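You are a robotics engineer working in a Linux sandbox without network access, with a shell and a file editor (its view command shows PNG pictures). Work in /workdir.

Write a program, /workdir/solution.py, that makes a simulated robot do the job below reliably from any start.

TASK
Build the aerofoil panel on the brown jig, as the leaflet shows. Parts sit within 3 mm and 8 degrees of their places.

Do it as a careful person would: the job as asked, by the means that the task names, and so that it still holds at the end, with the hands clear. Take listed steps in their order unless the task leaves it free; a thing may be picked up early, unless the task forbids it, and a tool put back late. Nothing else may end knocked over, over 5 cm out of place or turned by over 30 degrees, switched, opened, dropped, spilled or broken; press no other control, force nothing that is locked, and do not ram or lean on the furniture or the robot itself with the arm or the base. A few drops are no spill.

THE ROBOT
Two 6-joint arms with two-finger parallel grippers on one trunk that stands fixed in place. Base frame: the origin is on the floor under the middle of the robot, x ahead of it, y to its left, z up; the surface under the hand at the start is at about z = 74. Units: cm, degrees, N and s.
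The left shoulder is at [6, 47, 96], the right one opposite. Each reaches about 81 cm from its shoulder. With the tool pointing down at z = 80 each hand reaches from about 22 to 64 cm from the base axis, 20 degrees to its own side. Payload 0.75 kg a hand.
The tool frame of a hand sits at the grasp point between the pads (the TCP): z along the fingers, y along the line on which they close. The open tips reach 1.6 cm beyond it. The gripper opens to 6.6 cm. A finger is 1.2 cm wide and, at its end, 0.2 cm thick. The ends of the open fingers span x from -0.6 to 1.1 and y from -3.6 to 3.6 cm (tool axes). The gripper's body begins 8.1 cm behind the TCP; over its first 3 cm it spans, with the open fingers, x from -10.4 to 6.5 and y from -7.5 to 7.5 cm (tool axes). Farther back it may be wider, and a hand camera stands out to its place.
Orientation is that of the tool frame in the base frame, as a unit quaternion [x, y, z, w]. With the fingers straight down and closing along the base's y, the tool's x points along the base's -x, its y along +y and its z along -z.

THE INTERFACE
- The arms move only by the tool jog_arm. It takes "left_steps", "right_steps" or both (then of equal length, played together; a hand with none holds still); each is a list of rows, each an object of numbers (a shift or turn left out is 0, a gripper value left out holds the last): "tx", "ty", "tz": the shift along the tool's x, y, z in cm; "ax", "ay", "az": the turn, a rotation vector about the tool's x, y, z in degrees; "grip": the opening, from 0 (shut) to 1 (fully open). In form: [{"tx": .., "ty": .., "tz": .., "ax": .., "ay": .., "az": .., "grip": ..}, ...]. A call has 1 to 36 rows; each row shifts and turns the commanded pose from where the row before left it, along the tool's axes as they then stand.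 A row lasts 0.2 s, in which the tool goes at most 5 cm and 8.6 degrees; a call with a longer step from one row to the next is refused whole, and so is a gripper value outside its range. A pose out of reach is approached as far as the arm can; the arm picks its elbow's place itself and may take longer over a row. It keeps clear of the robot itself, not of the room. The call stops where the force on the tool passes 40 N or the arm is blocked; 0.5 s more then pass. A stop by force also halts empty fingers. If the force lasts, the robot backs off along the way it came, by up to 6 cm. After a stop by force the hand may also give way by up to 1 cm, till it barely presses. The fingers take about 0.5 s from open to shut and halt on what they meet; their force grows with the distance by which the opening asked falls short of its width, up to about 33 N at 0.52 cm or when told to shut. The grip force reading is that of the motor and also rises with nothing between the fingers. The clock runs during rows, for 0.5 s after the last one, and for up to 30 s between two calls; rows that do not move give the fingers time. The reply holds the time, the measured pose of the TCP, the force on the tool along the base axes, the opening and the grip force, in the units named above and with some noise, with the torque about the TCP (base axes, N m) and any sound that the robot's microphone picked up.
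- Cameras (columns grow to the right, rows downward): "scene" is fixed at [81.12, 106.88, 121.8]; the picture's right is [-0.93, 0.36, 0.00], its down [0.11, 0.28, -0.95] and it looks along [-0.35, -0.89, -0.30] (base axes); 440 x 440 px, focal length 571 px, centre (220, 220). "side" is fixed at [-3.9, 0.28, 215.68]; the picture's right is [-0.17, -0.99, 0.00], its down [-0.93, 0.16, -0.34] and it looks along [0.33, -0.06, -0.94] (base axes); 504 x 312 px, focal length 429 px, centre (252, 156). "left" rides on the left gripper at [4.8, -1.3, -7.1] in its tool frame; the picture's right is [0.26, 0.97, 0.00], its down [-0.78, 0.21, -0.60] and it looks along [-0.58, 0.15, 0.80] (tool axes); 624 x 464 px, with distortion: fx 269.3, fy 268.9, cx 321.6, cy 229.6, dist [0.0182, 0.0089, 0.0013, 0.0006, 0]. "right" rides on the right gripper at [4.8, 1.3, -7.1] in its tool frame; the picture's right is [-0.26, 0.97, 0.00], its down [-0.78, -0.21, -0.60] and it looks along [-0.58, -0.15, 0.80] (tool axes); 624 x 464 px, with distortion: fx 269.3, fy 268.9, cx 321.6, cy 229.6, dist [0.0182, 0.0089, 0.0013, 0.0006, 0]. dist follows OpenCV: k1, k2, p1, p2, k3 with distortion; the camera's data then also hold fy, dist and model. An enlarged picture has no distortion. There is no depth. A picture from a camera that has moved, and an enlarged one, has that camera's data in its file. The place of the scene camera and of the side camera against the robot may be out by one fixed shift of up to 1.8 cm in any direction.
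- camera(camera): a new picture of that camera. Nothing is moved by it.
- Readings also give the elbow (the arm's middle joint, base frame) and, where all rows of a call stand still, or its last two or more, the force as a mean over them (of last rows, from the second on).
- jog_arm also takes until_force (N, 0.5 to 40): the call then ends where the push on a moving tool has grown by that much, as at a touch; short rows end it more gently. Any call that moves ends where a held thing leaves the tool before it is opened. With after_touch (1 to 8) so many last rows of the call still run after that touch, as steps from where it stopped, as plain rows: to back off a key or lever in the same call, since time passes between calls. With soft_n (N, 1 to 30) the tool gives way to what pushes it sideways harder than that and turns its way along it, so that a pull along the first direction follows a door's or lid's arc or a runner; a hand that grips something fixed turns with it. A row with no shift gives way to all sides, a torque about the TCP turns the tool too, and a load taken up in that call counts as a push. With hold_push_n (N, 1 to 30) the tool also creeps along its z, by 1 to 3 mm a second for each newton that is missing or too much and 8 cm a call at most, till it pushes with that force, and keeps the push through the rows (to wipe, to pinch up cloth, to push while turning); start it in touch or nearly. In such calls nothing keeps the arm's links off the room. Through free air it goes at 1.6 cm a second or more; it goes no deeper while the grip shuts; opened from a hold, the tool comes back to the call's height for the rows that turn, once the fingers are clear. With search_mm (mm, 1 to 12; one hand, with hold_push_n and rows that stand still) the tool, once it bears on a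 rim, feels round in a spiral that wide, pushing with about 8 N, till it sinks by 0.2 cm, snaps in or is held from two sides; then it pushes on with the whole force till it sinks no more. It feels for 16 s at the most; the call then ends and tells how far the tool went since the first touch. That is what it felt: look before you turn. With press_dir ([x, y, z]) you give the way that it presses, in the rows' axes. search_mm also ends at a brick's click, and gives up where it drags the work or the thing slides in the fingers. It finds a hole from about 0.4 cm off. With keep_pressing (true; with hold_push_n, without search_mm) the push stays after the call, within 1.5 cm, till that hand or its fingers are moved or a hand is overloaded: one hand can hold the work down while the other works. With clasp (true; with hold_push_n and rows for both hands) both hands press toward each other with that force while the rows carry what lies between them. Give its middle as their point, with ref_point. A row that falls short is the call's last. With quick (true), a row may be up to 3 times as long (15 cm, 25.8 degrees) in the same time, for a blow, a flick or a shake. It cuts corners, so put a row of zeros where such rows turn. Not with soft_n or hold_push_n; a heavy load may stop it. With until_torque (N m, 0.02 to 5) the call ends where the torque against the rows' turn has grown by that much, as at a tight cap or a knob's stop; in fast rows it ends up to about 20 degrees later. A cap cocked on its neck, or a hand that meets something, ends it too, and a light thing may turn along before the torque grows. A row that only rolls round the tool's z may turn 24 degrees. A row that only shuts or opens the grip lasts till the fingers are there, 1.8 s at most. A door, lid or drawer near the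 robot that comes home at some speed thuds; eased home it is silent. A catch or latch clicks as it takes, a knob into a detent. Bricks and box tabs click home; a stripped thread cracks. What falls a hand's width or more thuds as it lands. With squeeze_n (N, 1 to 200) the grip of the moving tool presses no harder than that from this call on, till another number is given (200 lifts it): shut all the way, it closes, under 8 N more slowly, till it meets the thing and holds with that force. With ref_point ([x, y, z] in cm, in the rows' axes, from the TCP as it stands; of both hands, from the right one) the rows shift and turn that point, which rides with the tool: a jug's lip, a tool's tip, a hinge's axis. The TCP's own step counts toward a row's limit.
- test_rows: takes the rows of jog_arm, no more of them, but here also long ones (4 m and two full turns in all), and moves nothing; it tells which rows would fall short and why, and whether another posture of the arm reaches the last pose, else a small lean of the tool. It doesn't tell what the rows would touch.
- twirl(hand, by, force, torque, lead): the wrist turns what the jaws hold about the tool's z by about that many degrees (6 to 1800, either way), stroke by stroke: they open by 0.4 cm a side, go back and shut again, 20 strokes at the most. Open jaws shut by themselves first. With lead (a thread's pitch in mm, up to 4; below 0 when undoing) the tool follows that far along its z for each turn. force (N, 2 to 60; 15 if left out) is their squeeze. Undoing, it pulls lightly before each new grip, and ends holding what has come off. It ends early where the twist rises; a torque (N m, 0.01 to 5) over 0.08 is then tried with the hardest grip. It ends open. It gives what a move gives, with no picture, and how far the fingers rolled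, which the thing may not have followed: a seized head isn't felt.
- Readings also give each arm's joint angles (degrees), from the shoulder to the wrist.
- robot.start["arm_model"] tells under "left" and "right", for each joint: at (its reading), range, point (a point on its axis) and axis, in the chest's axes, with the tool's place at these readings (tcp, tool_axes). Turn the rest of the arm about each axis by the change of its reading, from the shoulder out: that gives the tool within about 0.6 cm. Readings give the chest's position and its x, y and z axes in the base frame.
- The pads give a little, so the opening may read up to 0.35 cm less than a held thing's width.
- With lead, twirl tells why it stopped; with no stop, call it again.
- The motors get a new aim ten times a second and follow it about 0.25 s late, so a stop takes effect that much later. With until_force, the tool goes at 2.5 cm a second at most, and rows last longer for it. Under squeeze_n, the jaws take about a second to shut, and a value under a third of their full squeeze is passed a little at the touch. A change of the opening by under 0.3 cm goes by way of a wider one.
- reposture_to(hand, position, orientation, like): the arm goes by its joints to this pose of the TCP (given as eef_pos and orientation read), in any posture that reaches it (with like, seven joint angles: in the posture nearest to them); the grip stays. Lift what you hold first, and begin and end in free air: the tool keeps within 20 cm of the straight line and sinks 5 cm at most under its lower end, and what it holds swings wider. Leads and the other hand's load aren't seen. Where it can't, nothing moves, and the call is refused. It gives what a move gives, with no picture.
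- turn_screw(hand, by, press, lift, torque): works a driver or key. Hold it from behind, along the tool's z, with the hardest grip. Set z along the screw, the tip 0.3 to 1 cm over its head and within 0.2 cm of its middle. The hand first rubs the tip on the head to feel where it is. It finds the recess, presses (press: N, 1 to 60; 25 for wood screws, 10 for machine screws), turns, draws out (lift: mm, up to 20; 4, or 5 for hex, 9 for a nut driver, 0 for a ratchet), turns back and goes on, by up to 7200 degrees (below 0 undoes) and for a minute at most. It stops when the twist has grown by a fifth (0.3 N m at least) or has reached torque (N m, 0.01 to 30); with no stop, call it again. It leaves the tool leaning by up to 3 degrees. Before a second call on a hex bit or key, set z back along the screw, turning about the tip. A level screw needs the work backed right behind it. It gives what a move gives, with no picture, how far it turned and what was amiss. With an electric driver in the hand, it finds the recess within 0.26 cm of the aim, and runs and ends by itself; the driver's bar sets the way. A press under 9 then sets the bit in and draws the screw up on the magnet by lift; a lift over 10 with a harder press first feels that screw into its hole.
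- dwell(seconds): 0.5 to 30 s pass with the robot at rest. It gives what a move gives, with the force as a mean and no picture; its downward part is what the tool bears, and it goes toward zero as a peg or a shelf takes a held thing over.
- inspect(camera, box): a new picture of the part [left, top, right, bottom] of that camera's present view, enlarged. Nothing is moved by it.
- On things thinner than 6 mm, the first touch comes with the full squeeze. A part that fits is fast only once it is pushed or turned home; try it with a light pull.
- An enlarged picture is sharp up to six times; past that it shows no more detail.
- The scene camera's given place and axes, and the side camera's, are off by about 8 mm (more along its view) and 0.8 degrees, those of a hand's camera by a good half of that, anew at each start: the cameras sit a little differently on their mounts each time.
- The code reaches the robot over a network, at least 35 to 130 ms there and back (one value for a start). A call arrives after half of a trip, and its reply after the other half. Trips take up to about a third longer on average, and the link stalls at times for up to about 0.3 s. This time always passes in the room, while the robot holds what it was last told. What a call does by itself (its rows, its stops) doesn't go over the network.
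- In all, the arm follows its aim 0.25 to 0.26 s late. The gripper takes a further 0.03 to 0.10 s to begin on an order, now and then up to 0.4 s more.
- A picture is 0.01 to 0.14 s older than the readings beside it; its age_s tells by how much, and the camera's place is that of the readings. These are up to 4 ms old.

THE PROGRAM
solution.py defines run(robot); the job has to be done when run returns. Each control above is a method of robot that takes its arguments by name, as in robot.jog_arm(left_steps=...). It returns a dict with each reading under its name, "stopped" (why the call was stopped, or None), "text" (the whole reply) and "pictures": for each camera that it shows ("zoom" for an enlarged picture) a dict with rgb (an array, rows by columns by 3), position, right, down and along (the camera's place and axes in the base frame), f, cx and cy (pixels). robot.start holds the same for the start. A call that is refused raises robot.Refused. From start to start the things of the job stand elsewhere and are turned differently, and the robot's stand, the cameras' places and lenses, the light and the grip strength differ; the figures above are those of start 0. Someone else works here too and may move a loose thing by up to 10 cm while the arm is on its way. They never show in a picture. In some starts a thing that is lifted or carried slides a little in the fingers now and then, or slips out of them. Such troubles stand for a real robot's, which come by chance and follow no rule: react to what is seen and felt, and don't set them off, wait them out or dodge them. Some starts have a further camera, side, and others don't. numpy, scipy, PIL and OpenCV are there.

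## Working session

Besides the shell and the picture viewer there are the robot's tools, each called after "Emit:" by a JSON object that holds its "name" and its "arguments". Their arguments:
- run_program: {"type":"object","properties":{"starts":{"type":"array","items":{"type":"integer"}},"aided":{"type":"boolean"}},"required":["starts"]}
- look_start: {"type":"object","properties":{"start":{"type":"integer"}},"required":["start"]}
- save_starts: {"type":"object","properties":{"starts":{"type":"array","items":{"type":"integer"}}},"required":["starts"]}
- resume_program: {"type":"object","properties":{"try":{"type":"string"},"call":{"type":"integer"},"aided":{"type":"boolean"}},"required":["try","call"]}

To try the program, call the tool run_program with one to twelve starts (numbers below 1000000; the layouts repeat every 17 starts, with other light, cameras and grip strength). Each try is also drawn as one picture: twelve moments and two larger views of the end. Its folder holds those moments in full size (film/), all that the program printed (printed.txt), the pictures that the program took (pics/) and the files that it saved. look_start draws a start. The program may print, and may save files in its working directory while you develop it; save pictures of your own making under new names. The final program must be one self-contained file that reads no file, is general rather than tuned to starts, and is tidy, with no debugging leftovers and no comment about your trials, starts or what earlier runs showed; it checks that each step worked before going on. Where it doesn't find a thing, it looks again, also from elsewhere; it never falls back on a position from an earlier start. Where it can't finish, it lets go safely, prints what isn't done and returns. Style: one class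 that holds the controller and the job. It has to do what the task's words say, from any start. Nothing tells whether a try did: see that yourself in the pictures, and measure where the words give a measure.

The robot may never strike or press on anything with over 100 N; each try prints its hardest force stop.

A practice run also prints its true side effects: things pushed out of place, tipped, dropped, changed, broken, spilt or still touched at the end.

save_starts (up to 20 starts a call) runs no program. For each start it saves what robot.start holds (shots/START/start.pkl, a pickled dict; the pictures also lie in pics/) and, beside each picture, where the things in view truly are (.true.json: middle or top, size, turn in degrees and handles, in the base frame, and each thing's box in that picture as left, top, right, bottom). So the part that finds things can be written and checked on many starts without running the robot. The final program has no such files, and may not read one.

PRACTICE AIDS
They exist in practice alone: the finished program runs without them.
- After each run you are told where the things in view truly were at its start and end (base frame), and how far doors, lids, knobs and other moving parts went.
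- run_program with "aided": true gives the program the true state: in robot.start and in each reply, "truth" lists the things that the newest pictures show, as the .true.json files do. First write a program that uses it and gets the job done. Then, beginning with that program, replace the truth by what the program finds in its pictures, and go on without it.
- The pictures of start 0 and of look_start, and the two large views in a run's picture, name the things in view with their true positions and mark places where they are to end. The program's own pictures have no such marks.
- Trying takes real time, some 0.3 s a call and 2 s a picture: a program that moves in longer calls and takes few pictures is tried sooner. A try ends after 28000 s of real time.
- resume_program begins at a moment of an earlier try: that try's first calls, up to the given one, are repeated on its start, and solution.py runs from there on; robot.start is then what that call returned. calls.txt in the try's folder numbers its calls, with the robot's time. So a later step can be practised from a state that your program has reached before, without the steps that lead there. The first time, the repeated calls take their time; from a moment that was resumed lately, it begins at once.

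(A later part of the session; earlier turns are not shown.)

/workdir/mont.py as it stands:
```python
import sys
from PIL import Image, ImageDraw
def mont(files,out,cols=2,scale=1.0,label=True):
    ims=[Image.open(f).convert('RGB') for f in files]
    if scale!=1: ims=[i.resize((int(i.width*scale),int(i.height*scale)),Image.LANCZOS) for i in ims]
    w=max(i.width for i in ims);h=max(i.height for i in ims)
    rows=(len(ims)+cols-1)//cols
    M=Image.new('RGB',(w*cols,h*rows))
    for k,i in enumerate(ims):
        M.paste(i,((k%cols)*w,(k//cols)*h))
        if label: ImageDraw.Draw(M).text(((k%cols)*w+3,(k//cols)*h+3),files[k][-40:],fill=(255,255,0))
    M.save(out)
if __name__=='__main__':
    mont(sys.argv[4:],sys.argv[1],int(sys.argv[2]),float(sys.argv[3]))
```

View /workdir/start0/pics/000_side.png

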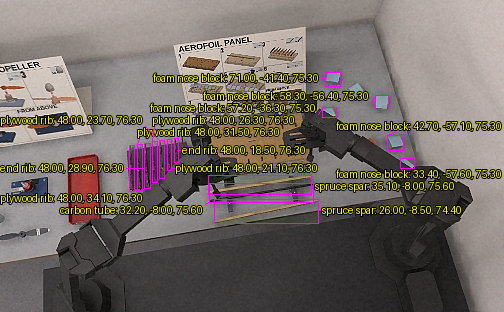

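```bash
cd /workdir; for r in 002 003 004 005 006 007 008 009; do echo $r; ls runs/${r}_start0 | tr '\n' ' '; echo; done; cat dev/e2.py; cat dev/a8.py; cat dev/a4.py
```

```text
002
a1_zoom.png a2_zoom.png a_zoom.png b_zoom.png c_zoom.png calls.txt e_right.png film film.png pics printed.txt solution.py 
003
calls.txt e_right.png film film.png pics printed.txt solution.py 
004
calls.txt e1_right.png e2_right.png film film.png p1_zoom.png p2_zoom.png p5_zoom.png p8_zoom.png p9_zoom.png pics printed.txt solution.py 
005
calls.txt film film.png p3_zoom.png p4_zoom.png p6_zoom.png p7_zoom.png p8b_zoom.png p9_zoom.png p9b_zoom.png pics printed.txt solution.py 
006
calls.txt film film.png l00.png l01.png l02.png l03.png l04.png l05.png l06.png l07.png log.pkl pics printed.txt r00.png r01.png r02.png r03.png r04.png r05.png r06.png r07.png r08.png r09.png r10.png r11.png r12.png r13.png r14.png solution.py 
007
a0.png a1.png a2.png b0.png b1.png c0.png c1.png c2.png calls.txt d0.png d1.png d2.png e0.png e1.png f0.png f1.png film film.png g0.png g1.png h0.png h1.png i0.png i1.png log.pkl pics printed.txt solution.py 
008
calls.txt film film.png lf0.png lf100.png lf25.png lf50.png lf75.png log.pkl lz0.png lz100.png pics printed.txt rf0.png rf100.png rf25.png rf50.png rf75.png rz0.png rz100.png s0.png s1.png s2.png s3.png solution.py 
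009
calls.txt film film.png log.pkl pics printed.txt solution.py 
def run(robot):
    x=X(robot); t0=time.time()
    x.go('right',[35,-30,98],ori())
    x.go('left',[44,4,88],ori())
    x.go('left',[46,6,80],ori(0,-15),hold=2); x.pic('left','a0'); x.zoom('left','a1',[43,8,76],80); x.zoom('left','a2',[42,3.5,76],60)
    x.go('left',[46,10,84],ori(45,0),hold=2)
    x.go('left',[48,12,81],ori(90,0),hold=2); x.pic('left','b0'); x.zoom('left','b1',[48,16,76.3],200)
    x.go('left',[48,10,82],ori(90,25),hold=2); x.pic('left','c0'); x.zoom('left','c1',[44,16,76.3],100); x.zoom('left','c2',[52,16,76.3],100)
    x.go('left',[44,10,90],ori(0,0),hold=2)
    x.go('left',[30,25,100],ori())
    x.go('right',[44,-26,88],ori(0,0),hold=2); x.pic('right','d0')
    x.go('right',[46,-32,81],ori(0,-10),hold=2); x.pic('right','d1'); x.zoom('right','d2',[46,-32,75],90)
    x.go('right',[40,-42,84],ori(0,0),hold=2); x.pic('right','e0'); x.zoom('right','e1',[41,-46,76],110)
    x.go('right',[44,-40,84],ori(-60,10),hold=2); x.pic('right','f0'); x.zoom('right','f1',[41,-46,76],110)
    x.go('right',[52,-34,82],ori(0,10),hold=2); x.pic('right','g0'); x.zoom('right','g1',[57.2,-36.3,75.3],80)
    x.go('right',[56,-22,88],ori(0,0),hold=2); x.pic('right','h0'); x.zoom('right','h1',[60,-19,76],60)
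    x.go('right',[32,-20,90],ori(0,0),hold=2);
    x.go('right',[32,-18,82],ori(45,0),hold=2); x.pic('right','i0'); x.zoom('right','i1',[32,-18,75.5],140)
    x.done()
from ofit import *
import a3
exec(open('p1_arm.py').read())
def make(p,key=None):
    S=Shape()
    S.loft(rectangle(span(0,p['hx']),span(0,p['hy']),-p['h']),rectangle(span(0,p['hx']),span(0,p['hy']),0),caps=(False,False),rims=('foot',True))
    for i in range(8):
        for x,l in ((p['sx0'],p['sl0']),(p['sx1'],p['sl1'])):
            y=(i-3.5)*p['pitch']+(np.sign(i-3.5)*p['eo'] if i in(0,7) else 0);w=p['sw']+(.1 if i in(0,7) else 0)
            S.loft(rectangle(span(x,l),span(y,w),-p['cd']),rectangle(span(x,l+p['c']),span(y,w+p['c']),0),caps=(False,False),rims=('foot',True),hollow=True,seams=False)
    S.prism([(p['f0'],0),(p['f1'],0),(p['f2'],p['fh']),(p['f3'],p['fh'])],span(0,p['fy']))
    for x in (p['t0'],p['t1']): S.box(span(x,p['tw']),span(0,p['ty']),(0,p['th']),True)
    for sg in (-1,1):
        for s2 in (-1,1):
            S.loft(rectangle(sorted((p['cx']+s2*p['cb'],p['cx']+s2*p['co'])),sorted((sg*p['cy0'],sg*p['cy1'])),0),rectangle(sorted((p['cx']+s2*p['ci'],p['cx']+s2*p['co'])),sorted((sg*p['cy0'],sg*p['cy1'])),p['ch']),rims=('foot',True))
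        S.loft(rectangle(span(p['cx'],p['ew']),sorted((sg*p['eb'],sg*p['ey1'])),0),rectangle(span(p['cx'],p['ew']),sorted((sg*p['ey0'],sg*p['ey1'])),p['eh']),rims=('foot',True))
    return S
par=dict(pitch=4.6,eo=.1,hx=9.5,hy=19.,h=1.88,sx0=-5.39,sx1=5.2,sl0=.73,sl1=.73,sw=.23,c=.1,cd=.1,f0=-8.5,f1=-7.53,f2=-8.11,f3=-8.5,fh=.4,fy=16.5,t0=-2.2,t1=1.8,tw=.15,ty=1.2,th=.47,cx=-3.29,cb=.45,ci=.6,co=1.,cy0=16.7,cy1=18.3,ch=.72,ew=.45,eb=17.68,ey0=17.82,ey1=18.4,eh=.72)
if __name__=='__main__':
    _,P=pickle.load(open('../tmp/j006.pkl','rb'))
    E=[e for e in pics('006_start0') if e['name'] in P];V=[View(e['pic']) for e in E];Ts=[P[e['name']]@shift(.19,0,0) for e in E];G=list(range(len(E)))
    E7={e['name']:e for e in pics('007_start0')}
    # left arm's world correction from a similar pose
    for names,ref in((('a0','a1','a2'),'l01'),(('b0','b1'),'l01'),(('c0','c1','c2'),'l01'),(('d1','d2'),'r03')):
        k=[e['name'] for e in E].index(ref);Jw=V[k].read@Ts[k]
        v=View(E7[names[0]]['pic']);mask_fingers(v)
        _,(T,)=bundle2(make,par,[],[v],[inv(v.read)@Jw],[0],(20,14,8,5,3),verbose=True)
        for n in names: V.append(View(E7[n]['pic']));G.append(len(Ts))
        Ts.append(T)
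    for v in V: mask_fingers(v)
    par,Ts=bundle2(make,par,[k for k in par if k!='hy'],V,Ts,G,(3,3,2,2,2),step=.15)
    pickle.dump((par,{e['name']:T for e,T in zip(E,Ts)},Ts[len(E):]),open('../tmp/j006b.pkl','wb'))
    n=len(E);Image.fromarray(np.hstack([draw(V[k],[(make(par),Ts[G[k]])],scale=1,step=.04) for k in(n+1,n+4)])).save('../tmp/m.png')
from ofit import *
E={e['name']:e for e in pics('008_start0')}
def grid(im,x0,y0,res,step=1,lab=2):
    H,W=im.shape[:2]
    for a in np.arange(np.ceil(x0),x0+W*res,step):
        u=int((a-x0)/res); im[::4,u]=(0,255,0) if a else (255,0,0)
        if a%lab==0: cv2.putText(im,'%d'%a,(u+1,10),0,.35,(255,255,0))
    for b in np.arange(np.ceil(y0),y0+H*res,step):
        v=int((b-y0)/res); im[v,::4]=(0,255,0) if b else (255,0,0)
        if b%lab==0: cv2.putText(im,'%d'%b,(0,v-1),0,.35,(255,255,0))
    return im
def ortho(v,T,fn,xr,yr,res,gain=1,**k):
    a,b=np.meshgrid(np.arange(*xr,res),np.arange(*yr,res))
    uv=v.pixel(carry(T,np.stack(fn(a,b),-1))).astype(np.float32)
    im=np.clip(cv2.remap(v.rgb,uv[...,0],uv[...,1],cv2.INTER_CUBIC)*gain,0,255).astype(np.uint8)
    return grid(im,xr[0],yr[0],res,**k)
if __name__=='__main__':
    out=[]
    for n,fn in (('s0',lambda a,b:(a,0*a,b)),('s2',lambda a,b:(0*a,a,b))):
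        e=E[n];v=View(e['pic']);T=inv(v.read)@tool_read(e,'right')
        out.append(ortho(v,T,fn,(-14,10),(-26,5),.045,1.3))
    e=E['rf100'];v=View(e['pic']);T=inv(v.read)@tool_read(e,'right')
    o2=[ortho(v,T,lambda a,b:(a,0*a+s*3.3,b),(-4,4),(-7,2.5),.015,2.5) for s in (1,-1)]
    Image.fromarray(np.hstack(out)).save('../tmp/m.png');Image.fromarray(np.hstack(o2)).save('../tmp/m2.png')
    for h in 'rl':
        e=E[h+'f100'];v=View(e['pic']);M=inv(tool_read(e))@v.read;print(M)
```

```bash
cd /workdir; cat dev/a6.py dev/a7.py; cat dev/a11.py; cat dev/a12.py
```

```text
from ofit import *
E={e['name']:e for e in pics('008_start0')}
def make(p,w):
    S=Shape()
    for s in(-1,1):
        S.loft(rectangle((p['xa'],p['xb']),sorted((s*(w/2+p['g0']),s*(w/2+p['g0']+p['t0']))),p['zt']),
               rectangle((p['xc'],p['xd']),sorted((s*(w/2+p['g1']),s*(w/2+p['g1']+p['t1']))),-2.5),rims=(True,False))
    return S
if __name__=='__main__':
    v=View(E['rz100']['pic']);M=nominal_mount('right')
    r=v.ray([(111,236),(136,283),(516,131),(518,191),(303,186)])@M[:3,:3].T;r/=r[:,2:]
    D=6.6/(r[2,1]-r[0,1]);print(D,r*D+M[:3,3])
    c=(r*D+M[:3,3]);off=np.array([(c[0,0]+c[2,0])/2-.8,(c[0,1]+c[2,1])/2,c[0,2]-1.6]);print(off)
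    par=dict(xa=-.4,xb=.8,g0=0,t0=.15,zt=1.6,xc=-1.3,xd=1.7,g1=.3,t1=1.3)
    T=inv(shift(*-off)@M)
    Image.fromarray(np.hstack([draw(View(E[n]['pic']),[(make(par,w),T)],scale=1,step=.03) for n,w in(('rf100',6.6),('rf50',3.3))])).save('../tmp/m.png')
from a6 import *
par=dict(xa=-.3,xb=.7,g0=0,t0=.15,zt=1.6,xc=-1.3,xd=1.7,g1=.3,t1=1.3)
def make2(p,w):
    S=make(p,w);S.sharp[:]=False;return S
def coarse(v,h,w=6.6):
    M=nominal_mount(h);S=make2(par,w);T=inv(M);P,N,_=seen_edges(v,S,T,carry(T,S.triangles),.1)
    g=np.arange(-.9,.91,.06);best=(-1e9,None)
    offs=np.array([(a,b,c) for a in g for b in g for c in np.arange(-.8,.81,.2)])
    uv=v.pixel(carry(T,P[None]+offs[:,None]));lum=v.tone.mean(2)
    sc=np.minimum(abs(v.sample(lum,uv+2*N)-v.sample(lum,uv-2*N)),.4).mean(1)
    return T@shift(*offs[sc.argmax()]),sc.max()
V=[];G=[];K=[];Ts=[];T0=[]
for k,h in enumerate(('right','left')):
    for n,w in(('f100',6.6),('z100',6.6),('f75',4.97),('f50',3.3),('f25',1.65)):
        V.append(View(E[h[0]+n]['pic']));G.append(k);K.append(w)
    Ts.append(coarse(V[-5],h)[0]);T0.append(inv(nominal_mount(h)))
for s in range(1,17):
    d=pickle.load(open(f'../shots/{s}/start.pkl','rb'))
    for h in('right','left'):
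        V.append(View(d['pictures'][h]));G.append(len(Ts));K.append(6.6);Ts.append(coarse(V[-1],h)[0]);T0.append(inv(nominal_mount(h)))
free=[k for k in par if k!='g0']
par,Ts=bundle2(make2,par,free,V,Ts,G,(5,3,2,2),step=.08,prior=(T0,[.3]*3+[.005]*3),keys=K)
D=np.array([log6(inv(a)@b)*[1,1,1,57.3,57.3,57.3] for a,b in zip(T0,Ts)]);print(D[:8],D.mean(0),D.std(0))
Image.fromarray(np.hstack([draw(V[i],[(make(par,K[i]),Ts[G[i]])],scale=1,step=.03) for i in(1,4)] if 0 else [draw(V[1],[(make(par,6.6),Ts[0])],scale=2,step=.05)])).save('../tmp/m.png')
exec(open('a10.py').read().split('Jw=')[0])
CH={h:Chain(st['arm_model'][h],np.array(st['chest position'])) for h in('right','left')}
def grav(C,q):
    Ls=C.links(q);ax=[L[:3,:3]@a for L,a in zip(Ls,C.axis)];pt=[carry(L,p) for L,p in zip(Ls,C.point)];T=Ls[-1]@C.tool
    el,wr=pt[2],pt[4]
    masses=[(1,.93,pt[1]+.72*(el-pt[1])),(2,.85,el+.55*(wr-el)),(4,.75,carry(T,[-1,0,-11]))]
    return np.array([sum(m*np.cross(p-pt[j],[0,0,-.0981])@ax[j] for k,m,p in masses if k>=j or (k==4)) for j in range(6)])
D=[]
for e in E:
    h=e['cam'];C=CH[h];T=P[e['name']].copy();T[:3,3]*=.9978
    read=View(e['pic']).read@inv(nominal_mount(h));q=np.array(e['rep'][h+'_joint angles'])[C.USED];qr,_=C.inverse(read,q)
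    D.append((h,qr,grav(C,qr),T))
print(np.array([d[2] for d in D]).round(1).T)
def f(x,sag,mo):
    Jw=pose(np.array([48,-8,75.88])+x[:3])@spin('z',x[3]*0);out=[]
    for h,q,g,T in D:
        k=4+18*(h=='left')
        cam=CH[h].forward(q+x[k:k+6]+sag*g*x[k+6:k+12])@mount[h]@exp6(x[k+12:k+18]*d2r*mo)
        out.append(log6(inv(cam)@Jw@inv(T))/d2r*[1,1,1,.3,.3,.3])
    return np.r_[np.concatenate(out),x*np.r_[.001*np.ones(4),np.tile(np.r_[.01*np.ones(6),.03*np.ones(6),.3*np.ones(3),.1*np.ones(3)],2)]]
for sag,mo in((0,0),(0,1),(1,0),(1,1)):
    r=least_squares(f,np.zeros(40),args=(sag,mo));print(sag,mo,r.x[:4],'\n',r.x[4:].reshape(2,18).round(2),'\n rms',r.fun[:-40].reshape(-1,6).std(0)/[1,1,1,.3,.3,.3])
from ofit import *
exec(open('p1_arm.py').read())
L=pickle.load(open('/workdir/runs/009_start0/log.pkl','rb'))
st=L[0]['rep'];C=Chain(st['arm_model']['right'],np.array(st['chest position']))
def est(r,h='right'):
    q0=np.array(r[h+'_joint angles'])[C.USED]
    def f(q):
        Ls=C.links(q);T=Ls[-1]@C.tool
        return np.r_[(q-q0)/.035,(T[:3,3]-r[h+'_eef_pos'])/.012,(carry(Ls[1],C.point[2])-r[h+'_elbow'])/.012]
    return least_squares(f,q0).x
for j in range(6):
    J=[e for e in L if e.get('j')==j];Q=np.array([est(e['rep']) for e in J]);c=np.array([e['qc'] for e in J])
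    print(j,'lag',(c-Q)[:,j].round(2));print('   dq',np.diff(Q[:,j]).round(2),'others',np.ptp(Q,axis=0).round(2))
for j in (0,3,4):
    print(j)
    for e in [e for e in L if e.get('j')==j][:16]:
        q=est(e['rep']);print((e['qc']-[43.783,41.139,77.416,-37.318,40.935,-111.984]).round(2)[j],(e['qc']-q).round(2),(np.array(e['rep']['right_eef_pos'])-e['cmd'][0]).round(2),e['rep']['right_force'],e['rep']['right_torque'])
```

```bash
cd /workdir; python mont.py tmp/m.png 3 1 runs/007_start0/{b0,b1,c0,c1,c2,a1}.png; python mont.py tmp/m2.png 3 1 runs/007_start0/{d2,e1,f1,g1,h1,i1}.png; python mont.py tmp/m3.png 3 1 runs/002_start0/{a_zoom,a1_zoom,a2_zoom,b_zoom,c_zoom}.png runs/004_start0/p5_zoom.png
```

```text
(no output)
```

View /workdir/tmp/m.png

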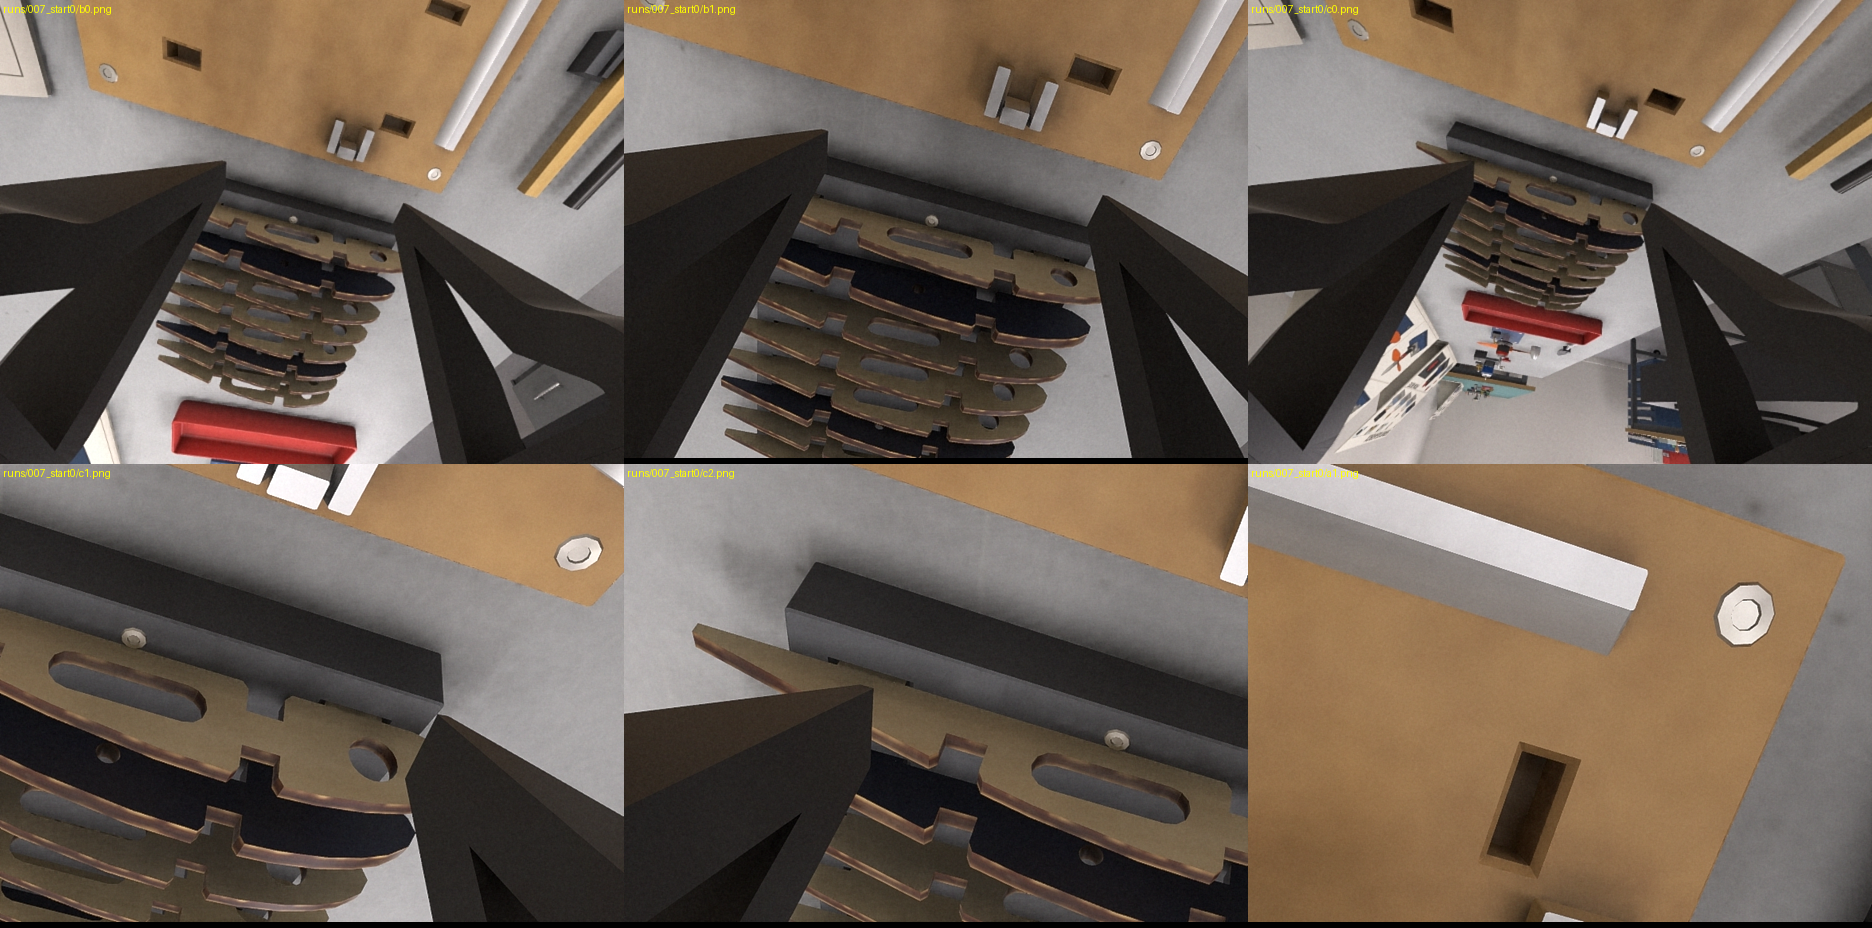

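View /workdir/tmp/m2.png

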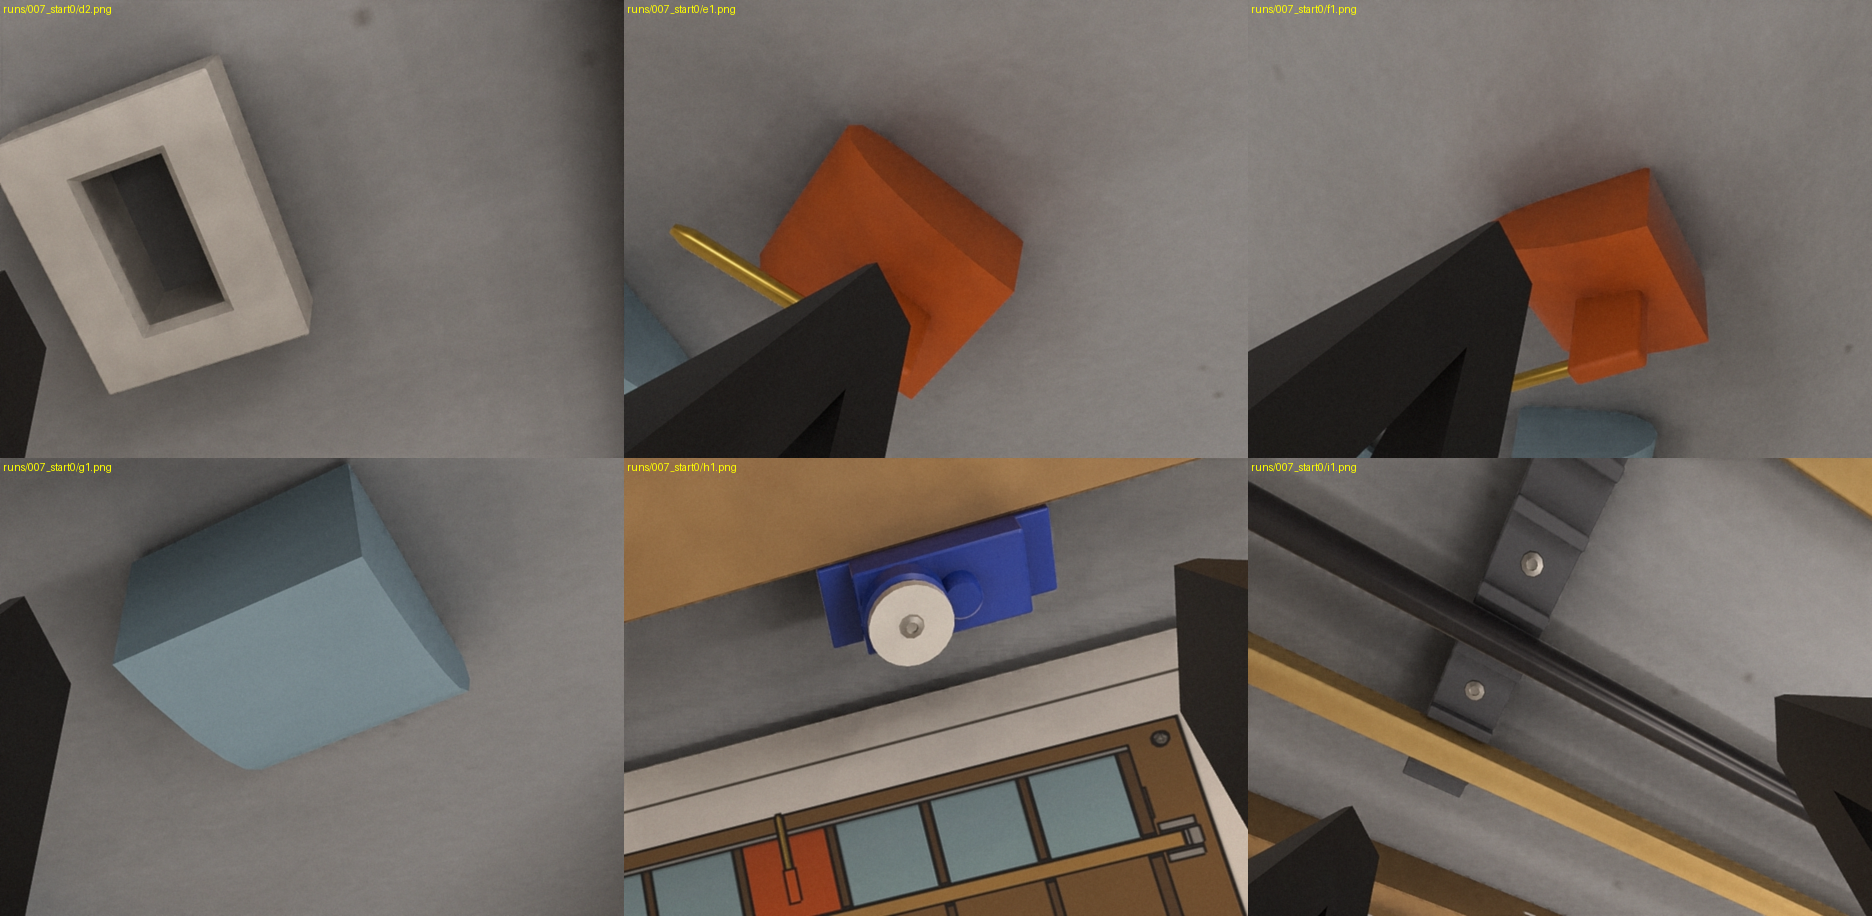

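View /workdir/tmp/m3.png

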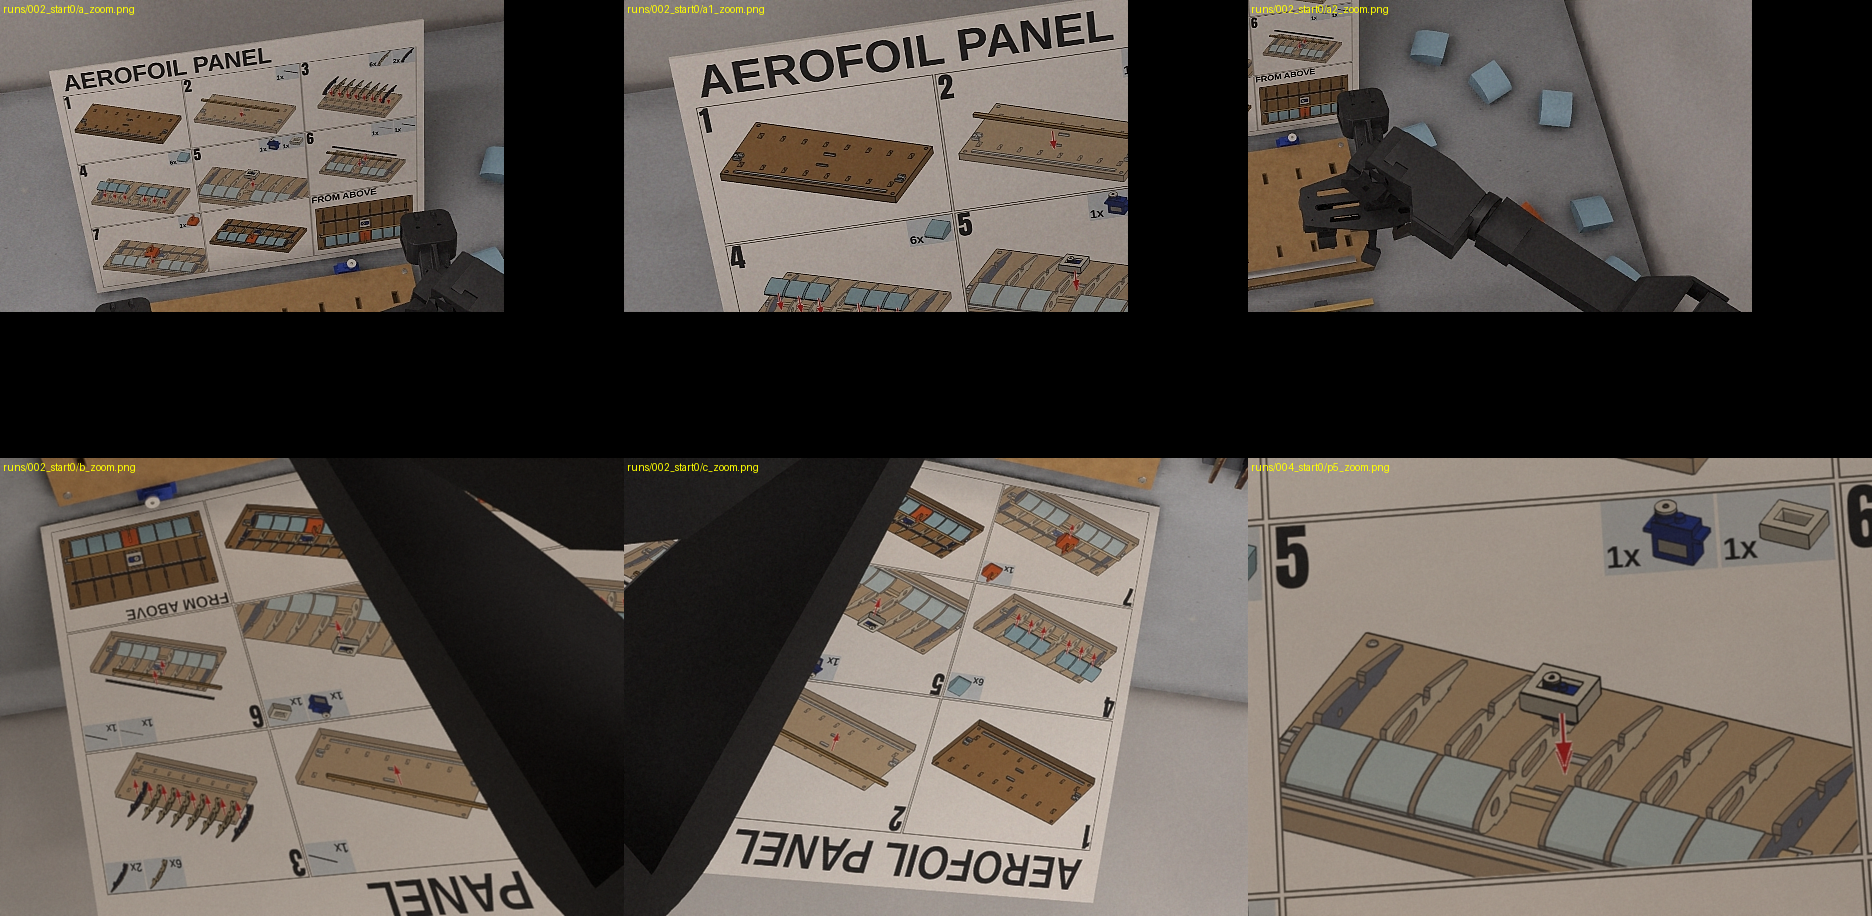

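```bash
cd /workdir; python mont.py tmp/m.png 3 1 runs/004_start0/{p1,p2,p8,p9}_zoom.png runs/005_start0/{p3,p4,p6,p7,p8b,p9,p9b}_zoom.png; cat shots/0/pics/*scene.true.json | head -c 2500; ls shots/0/pics
```

```text
{"time_s": 0.0, "things": [{"name": "plywood rib", "centre": [48.0, 34.1, 76.3], "size": [0.4, 17.0, 3.7], "yaw": -90.0, "tilt": 0, "foot_top_z": [74.5, 78.2], "box": [196, 335, 297, 367]}, {"name": "plywood rib", "centre": [48.0, 31.5, 76.3], "size": [0.4, 17.0, 3.7], "yaw": -90.0, "tilt": 0, "foot_top_z": [74.5, 78.2], "box": [191, 328, 289, 359]}, {"name": "end rib", "centre": [48.0, 28.9, 76.3], "size": [0.6, 17.0, 3.7], "yaw": -90.0, "tilt": 0, "foot_top_z": [74.5, 78.2], "box": [185, 321, 283, 351]}, {"name": "plywood rib", "centre": [48.0, 26.3, 76.3], "size": [0.4, 17.0, 3.7], "yaw": -90.0, "tilt": 0, "foot_top_z": [74.5, 78.2], "box": [181, 315, 275, 344]}, {"name": "plywood rib", "centre": [48.0, 23.7, 76.3], "size": [0.4, 17.0, 3.7], "yaw": -90.0, "tilt": 0, "foot_top_z": [74.5, 78.2], "box": [176, 308, 269, 336]}, {"name": "plywood rib", "centre": [48.0, 21.1, 76.3], "size": [0.4, 17.0, 3.7], "yaw": -90.0, "tilt": 0, "foot_top_z": [74.5, 78.2], "box": [171, 303, 262, 330]}, {"name": "end rib", "centre": [48.0, 18.5, 76.3], "size": [0.6, 17.0, 3.7], "yaw": -90.0, "tilt": 0, "foot_top_z": [74.5, 78.2], "box": [167, 297, 257, 324]}, {"name": "plywood rib", "centre": [48.0, 15.9, 76.3], "size": [0.4, 17.0, 3.7], "yaw": -90.0, "tilt": 0, "foot_top_z": [74.5, 78.2], "box": [163, 292, 250, 317]}, {"name": "spruce spar", "centre": [26.0, -8.5, 74.4], "size": [35.2, 0.8, 0.8], "yaw": -88.0, "tilt": 90, "foot_top_z": [74.0, 74.8], "box": [227, 235, 300, 286]}, {"name": "spruce spar", "centre": [35.1, -8.0, 75.6], "size": [35.2, 0.8, 0.8], "yaw": -90.0, "tilt":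 0, "foot_top_z": [75.2, 76.0], "box": [198, 235, 259, 288]}, {"name": "carbon tube", "centre": [32.2, -8.0, 75.6], "size": [35.2, 0.8, 0.8], "yaw": -90.0, "tilt": 11, "foot_top_z": [75.1, 76.1], "box": [209, 234, 272, 286]}, {"name": "foam nose block", "centre": [58.3, -56.4, 75.3], "size": [4.1, 4.5, 2.6], "yaw": -106.0, "tilt": 0, "foot_top_z": [74.0, 76.6], "box": [80, 211, 98, 223]}, {"name": "foam nose block", "centre": [71.0, -41.4, 75.3], "size": [4.1, 4.5, 2.6], "yaw": 154.0, "tilt": 0, "foot_top_z": [74.0, 76.6]}, {"name": "foam nose block", "centre": [33.4, -57.6, 75.3], "size": [4.1, 4.5, 2.6], "yaw": 123.0, "tilt": 0, "foot_top_z": [74.0, 76.6], "box": [161, 201, 180, 213]}, {"name": "foam nose block", "centre": [57.2, -36.3, 75.3], "size": [4.1, 4.5, 2.6], "yaw": 99.0, "tilt": 0, "foot_top_z": [74.0, 76.6], "box": [95, 228, 117, 243]}, {"name": "foam nose block", "centre": [42.7, -57.1000_left.json
000_left.png
000_left.true.json
000_right.json
000_right.png
000_right.true.json
000_scene.json
000_scene.png
000_scene.true.json
000_side.json
000_side.png
000_side.true.json
```

View /workdir/tmp/m.png

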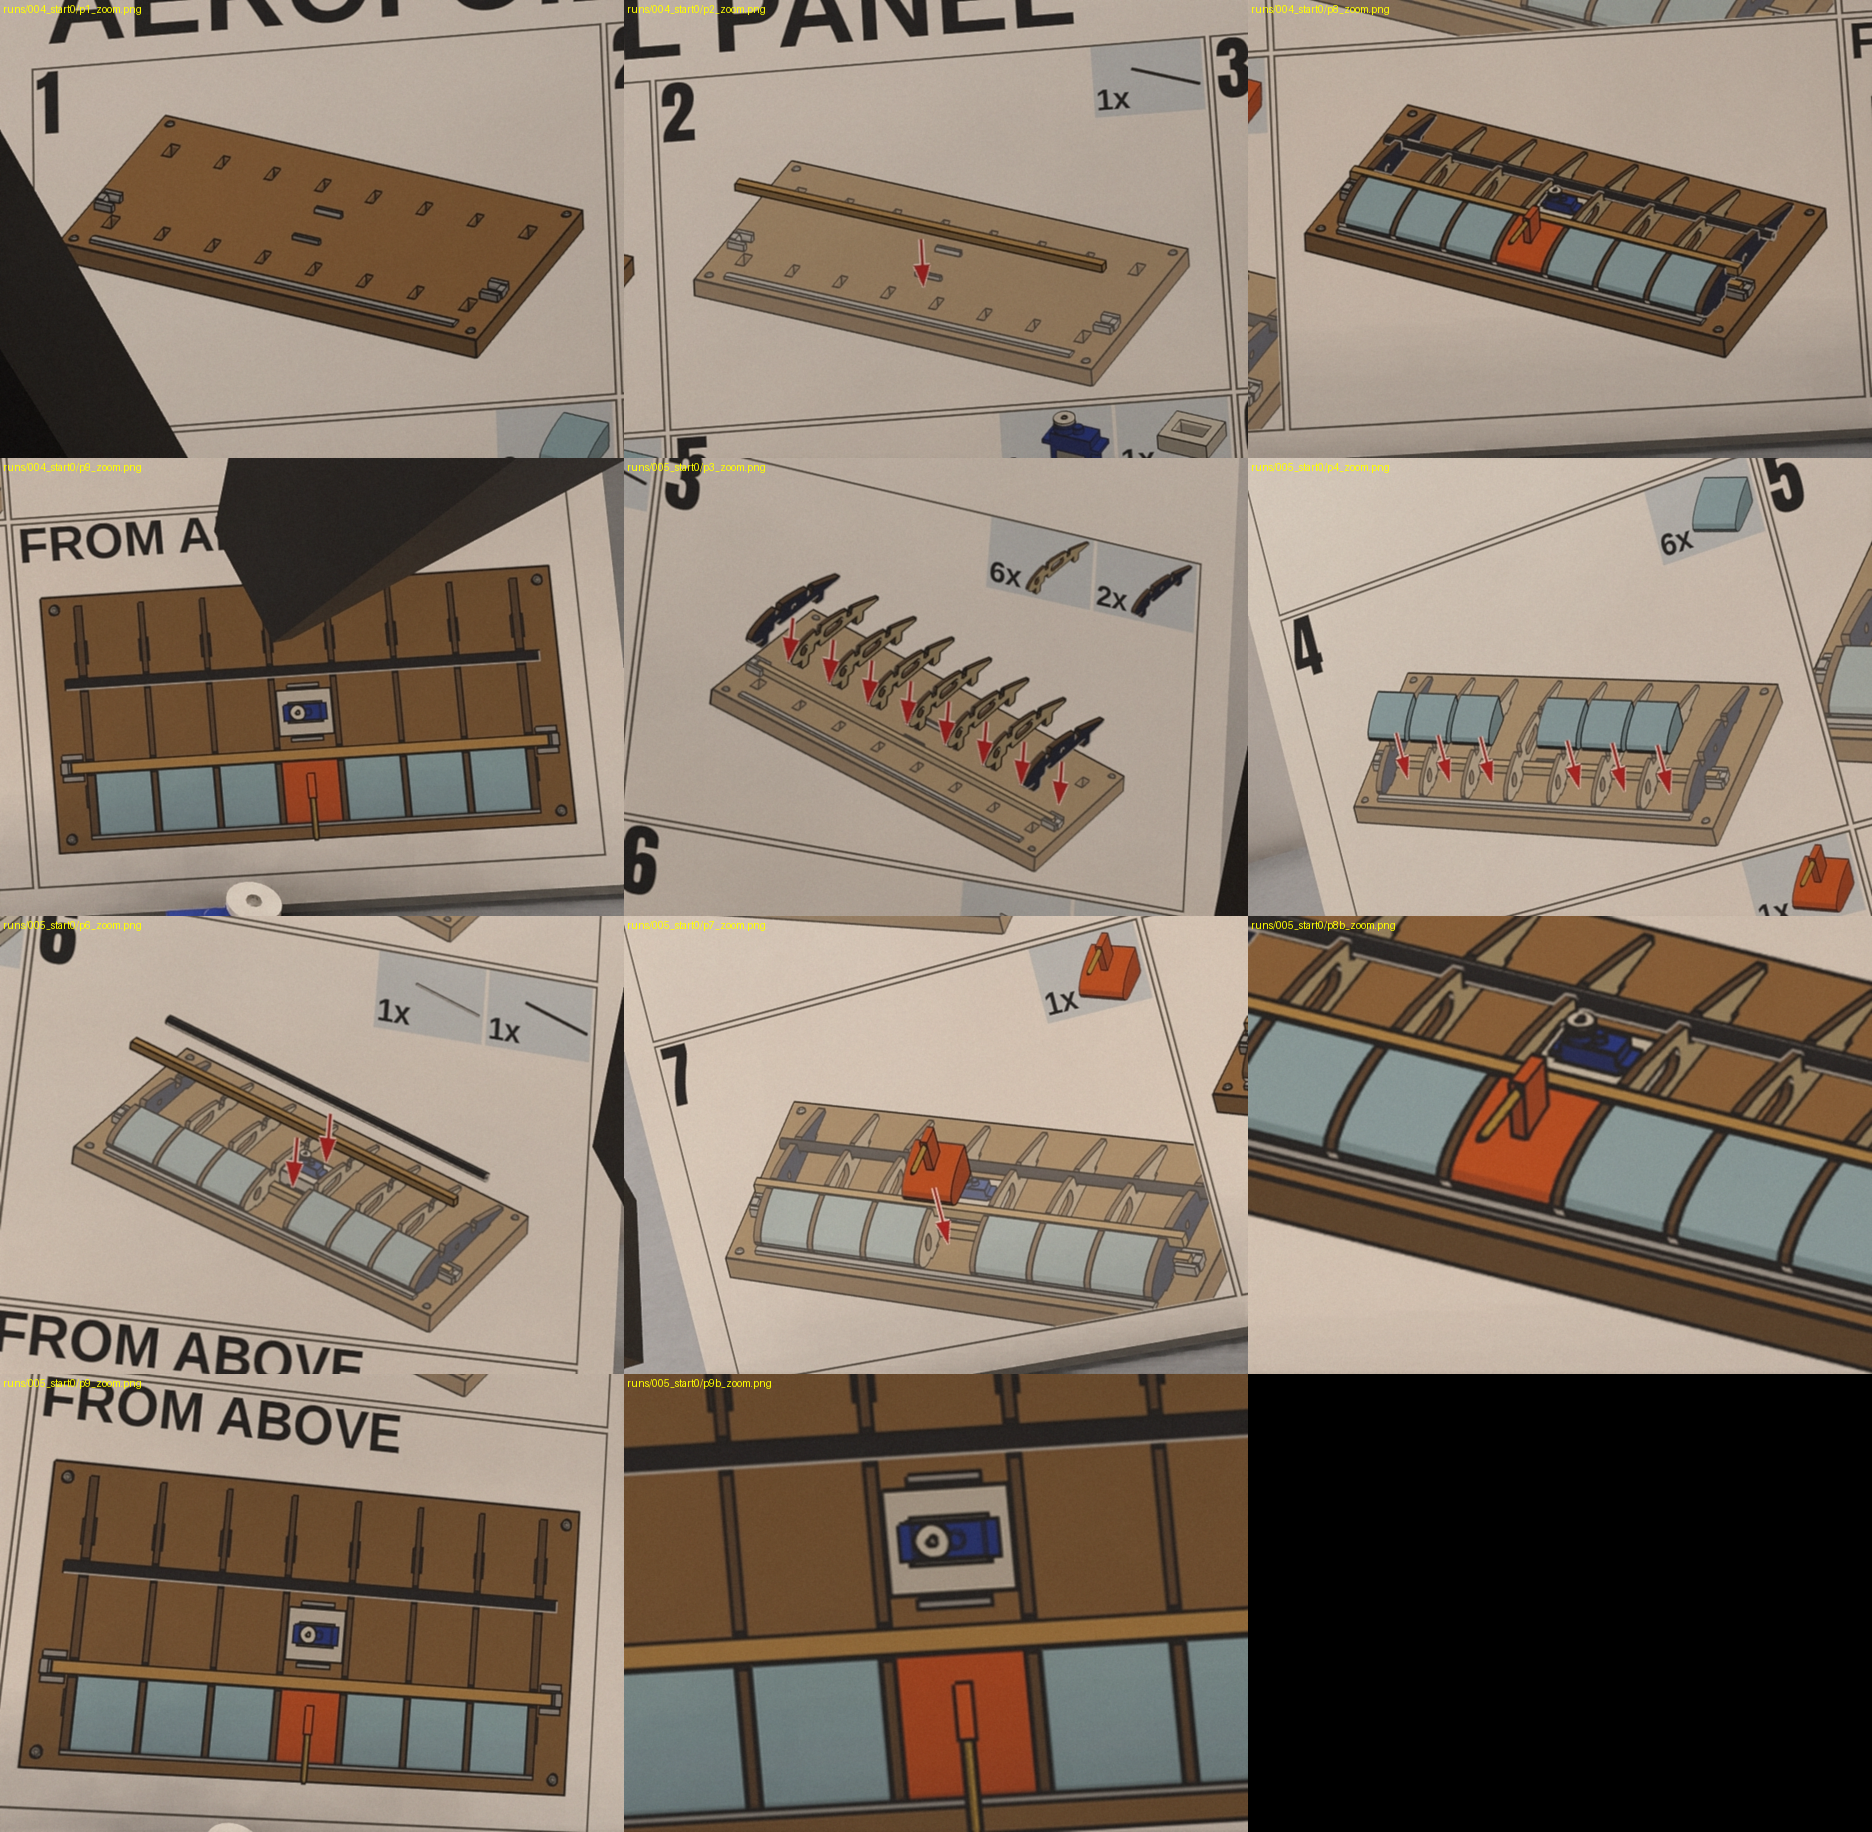

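```bash
cd /workdir; python mont.py tmp/m.png 4 0.75 $(for s in 1 2 3 4 5 6 7 8 9 10 11 12 13 14 15 16; do echo shots/$s/pics/000_right.png; done); python - <<'E'
import pickle,numpy as np
d=pickle.load(open('shots/3/start.pkl','rb'))
for k,v in d.items():
    if k not in('pictures','text'): print(k,v if k!='arm_model' else v['right'])
print({k:(v if k!='rgb' else v.shape) for k,v in d['pictures']['right'].items()})
for s in range(17):
    d=pickle.load(open(f'shots/{s}/start.pkl','rb'));print(s,d['left_eef_pos'],d['right_eef_pos'],d['chest position'],d['chest axes'][0],list(d['pictures']),round(d['pictures']['right']['f'],1),d['pictures']['right']['rgb'].shape)
E
```

```text
stopped None
time 0.0
left_eef_pos [34.64, 6.87, 102.27]
left_orientation [0.001, 1.0, 0.01, -0.006]
left_force [-0.5, 1.1, -0.5]
left_torque [0.01, 0.0, -0.03]
left_grip_width 6.6
left_gripper_force 0.0
left_joint angles [54.5, 29.4, 0.0, 54.8, 0.0, 97.1, 54.4]
left_elbow [17.59, 30.82, 119.19]
right_eef_pos [34.47, -23.7, 103.27]
right_orientation [-0.001, 1.0, -0.005, -0.007]
right_force [0.1, -0.1, -0.7]
right_torque [-0.03, 0.04, 0.0]
right_grip_width 6.6
right_gripper_force 0.1
right_joint angles [39.3, 2.4, 0.0, 92.3, 0.0, 86.3, 39.2]
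right_elbow [11.6, -42.38, 125.69]
chest position [-0.0, 0.0, 95.99]
chest axes [[1.0, 0.0004, 0.0], [-0.0004, 1.0, 0.0], [0.0, 0.0, 1.0]]
arm_model {'at': [39.3, 2.44, 0.0, 92.3, 0.03, 86.31, 39.17], 'range': [[-175.0, 175.0], [-104.0, 70.0], [0.0, 0.0], [2.0, 178.0], [-175.0, 175.0], [-105.0, 126.0], [-175.0, 175.0]], 'point': [[6.0, -47.0, -4.8], [6.0, -47.0, 0.0], [6.0, -47.0, 0.0], [11.59, -42.42, 29.72], [27.02, -29.8, 28.06], [34.73, -23.48, 27.24], [34.58, -23.6, 16.76]], 'axis': [[0.0, 0.0, 1.0], [-0.6334, 0.7738, 0.0], [0.0, 0.0, 0.0], [-0.6334, 0.7738, 0.0], [0.7712, 0.6312, -0.0827], [-0.6334, 0.7738, 0.0005], [-0.0145, -0.0113, -0.9998]], 'slides': [False, False, False, False, False, False, False], 'tcp': [34.45, -23.71, 7.27], 'tool_axes': [[-0.9999, -0.0014, 0.0137], [-0.0015, 0.9999, -0.0112], [-0.0137, -0.0113, -0.9998]]}
{'position': array([ 29.78, -22.37, 110.36]), 'right': array([ 0.2549,  0.9669, -0.0138]), 'down': array([ 0.7848, -0.1985,  0.587 ]), 'along': array([ 0.5648, -0.1605, -0.8094]), 'f': 269.3, 'cx': 321.6, 'cy': 229.6, 'fy': 268.9, 'dist': array([0.0182, 0.0089, 0.0013, 0.0006, 0.    ]), 'model': 'radial', 'age_s': 0.039, 'rgb': (464, 624, 3)}
0 [28.21, 6.66, 107.9] [35.63, -21.86, 101.32] [0.01, 0.01, 96.02] [1.0, 0.0004, 0.0] ['scene', 'right', 'left', 'side'] 269.3 (464, 624, 3)
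1 [33.37, 11.61, 97.7] [46.5, -34.54, 99.64] [-0.01, -0.01, 95.99] [1.0, 0.0, 0.0] ['scene', 'right', 'left', 'side'] 269.3 (464, 624, 3)
2 [33.76, 10.35, 98.79] [32.38, -14.11, 99.61] [-0.01, -0.01, 96.0] [1.0, 0.0, 0.0] ['scene', 'right', 'left', 'side'] 269.3 (464, 624, 3)
3 [34.64, 6.87, 102.27] [34.47, -23.7, 103.27] [-0.0, 0.0, 95.99] [1.0, 0.0004, 0.0] ['scene', 'right', 'left', 'side'] 269.3 (464, 624, 3)
4 [34.96, 4.85, 99.02] [37.71, -26.28, 106.0] [-0.0, 0.0, 96.02] [1.0, 0.0, 0.0] ['scene', 'right', 'left', 'side'] 269.3 (464, 624, 3)
5 [32.59, 13.71, 98.86] [34.58, -23.39, 102.92] [-0.0, -0.01, 96.0] [1.0, 0.0004, 0.0] ['scene', 'right', 'left', 'side'] 269.3 (464, 624, 3)
6 [28.47, 5.24, 106.5] [36.74, -19.8, 99.77] [-0.01, 0.01, 96.0] [1.0, 0.0, 0.0] ['scene', 'right', 'left', 'side'] 269.3 (464, 624, 3)
7 [35.09, 2.97, 95.22] [38.88, -24.86, 101.97] [-0.0, 0.02, 95.99] [1.0, 0.0, 0.0] ['scene', 'right', 'left', 'side'] 269.3 (464, 624, 3)
8 [28.01, 7.35, 106.62] [46.92, -31.43, 97.54] [-0.01, 0.01, 96.01] [1.0, 0.0, 0.0] ['scene', 'right', 'left', 'side'] 269.3 (464, 624, 3)
9 [35.05, 3.15, 95.27] [36.12, -35.21, 105.75] [0.0, -0.0, 96.0] [1.0, 0.0, 0.0] ['scene', 'right', 'left', 'side'] 269.3 (464, 624, 3)
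10 [34.33, 7.95, 101.11] [34.47, -23.57, 100.86] [-0.0, -0.02, 96.01] [1.0, 0.0004, 0.0] ['scene', 'right', 'left', 'side'] 269.3 (464, 624, 3)
11 [27.21, 10.06, 107.27] [37.49, -18.3, 101.29] [-0.01, 0.0, 96.0] [1.0, 0.0, 0.0] ['scene', 'right', 'left', 'side'] 269.3 (464, 624, 3)
12 [34.16, 8.8, 100.13] [35.92, -21.34, 103.26] [-0.0, -0.0, 96.0] [1.0, 0.0004, 0.0] ['scene', 'right', 'left', 'side'] 269.3 (464, 624, 3)
13 [33.97, 9.55, 98.5] [35.5, -21.93, 104.65] [0.0, -0.01, 96.0] [1.0, 0.0, 0.0] ['scene', 'right', 'left', 'side'] 269.3 (464, 624, 3)
14 [28.22, 6.33, 108.12] [40.73, -34.33, 98.02] [0.01, 0.0, 96.0] [1.0, 0.0, 0.0] ['scene', 'right', 'left', 'side'] 269.3 (464, 624, 3)
15 [33.18, 12.35, 102.39] [35.46, -22.07, 104.23] [0.0, -0.02, 95.99] [1.0, 0.0004, 0.0] ['scene', 'right', 'left', 'side'] 269.3 (464, 624, 3)
16 [35.11, 3.05, 95.26] [41.8, -41.29, 106.19] [-0.02, 0.02, 96.0] [1.0, 0.0, 0.0] ['scene', 'right', 'left', 'side'] 269.3 (464, 624, 3)
```

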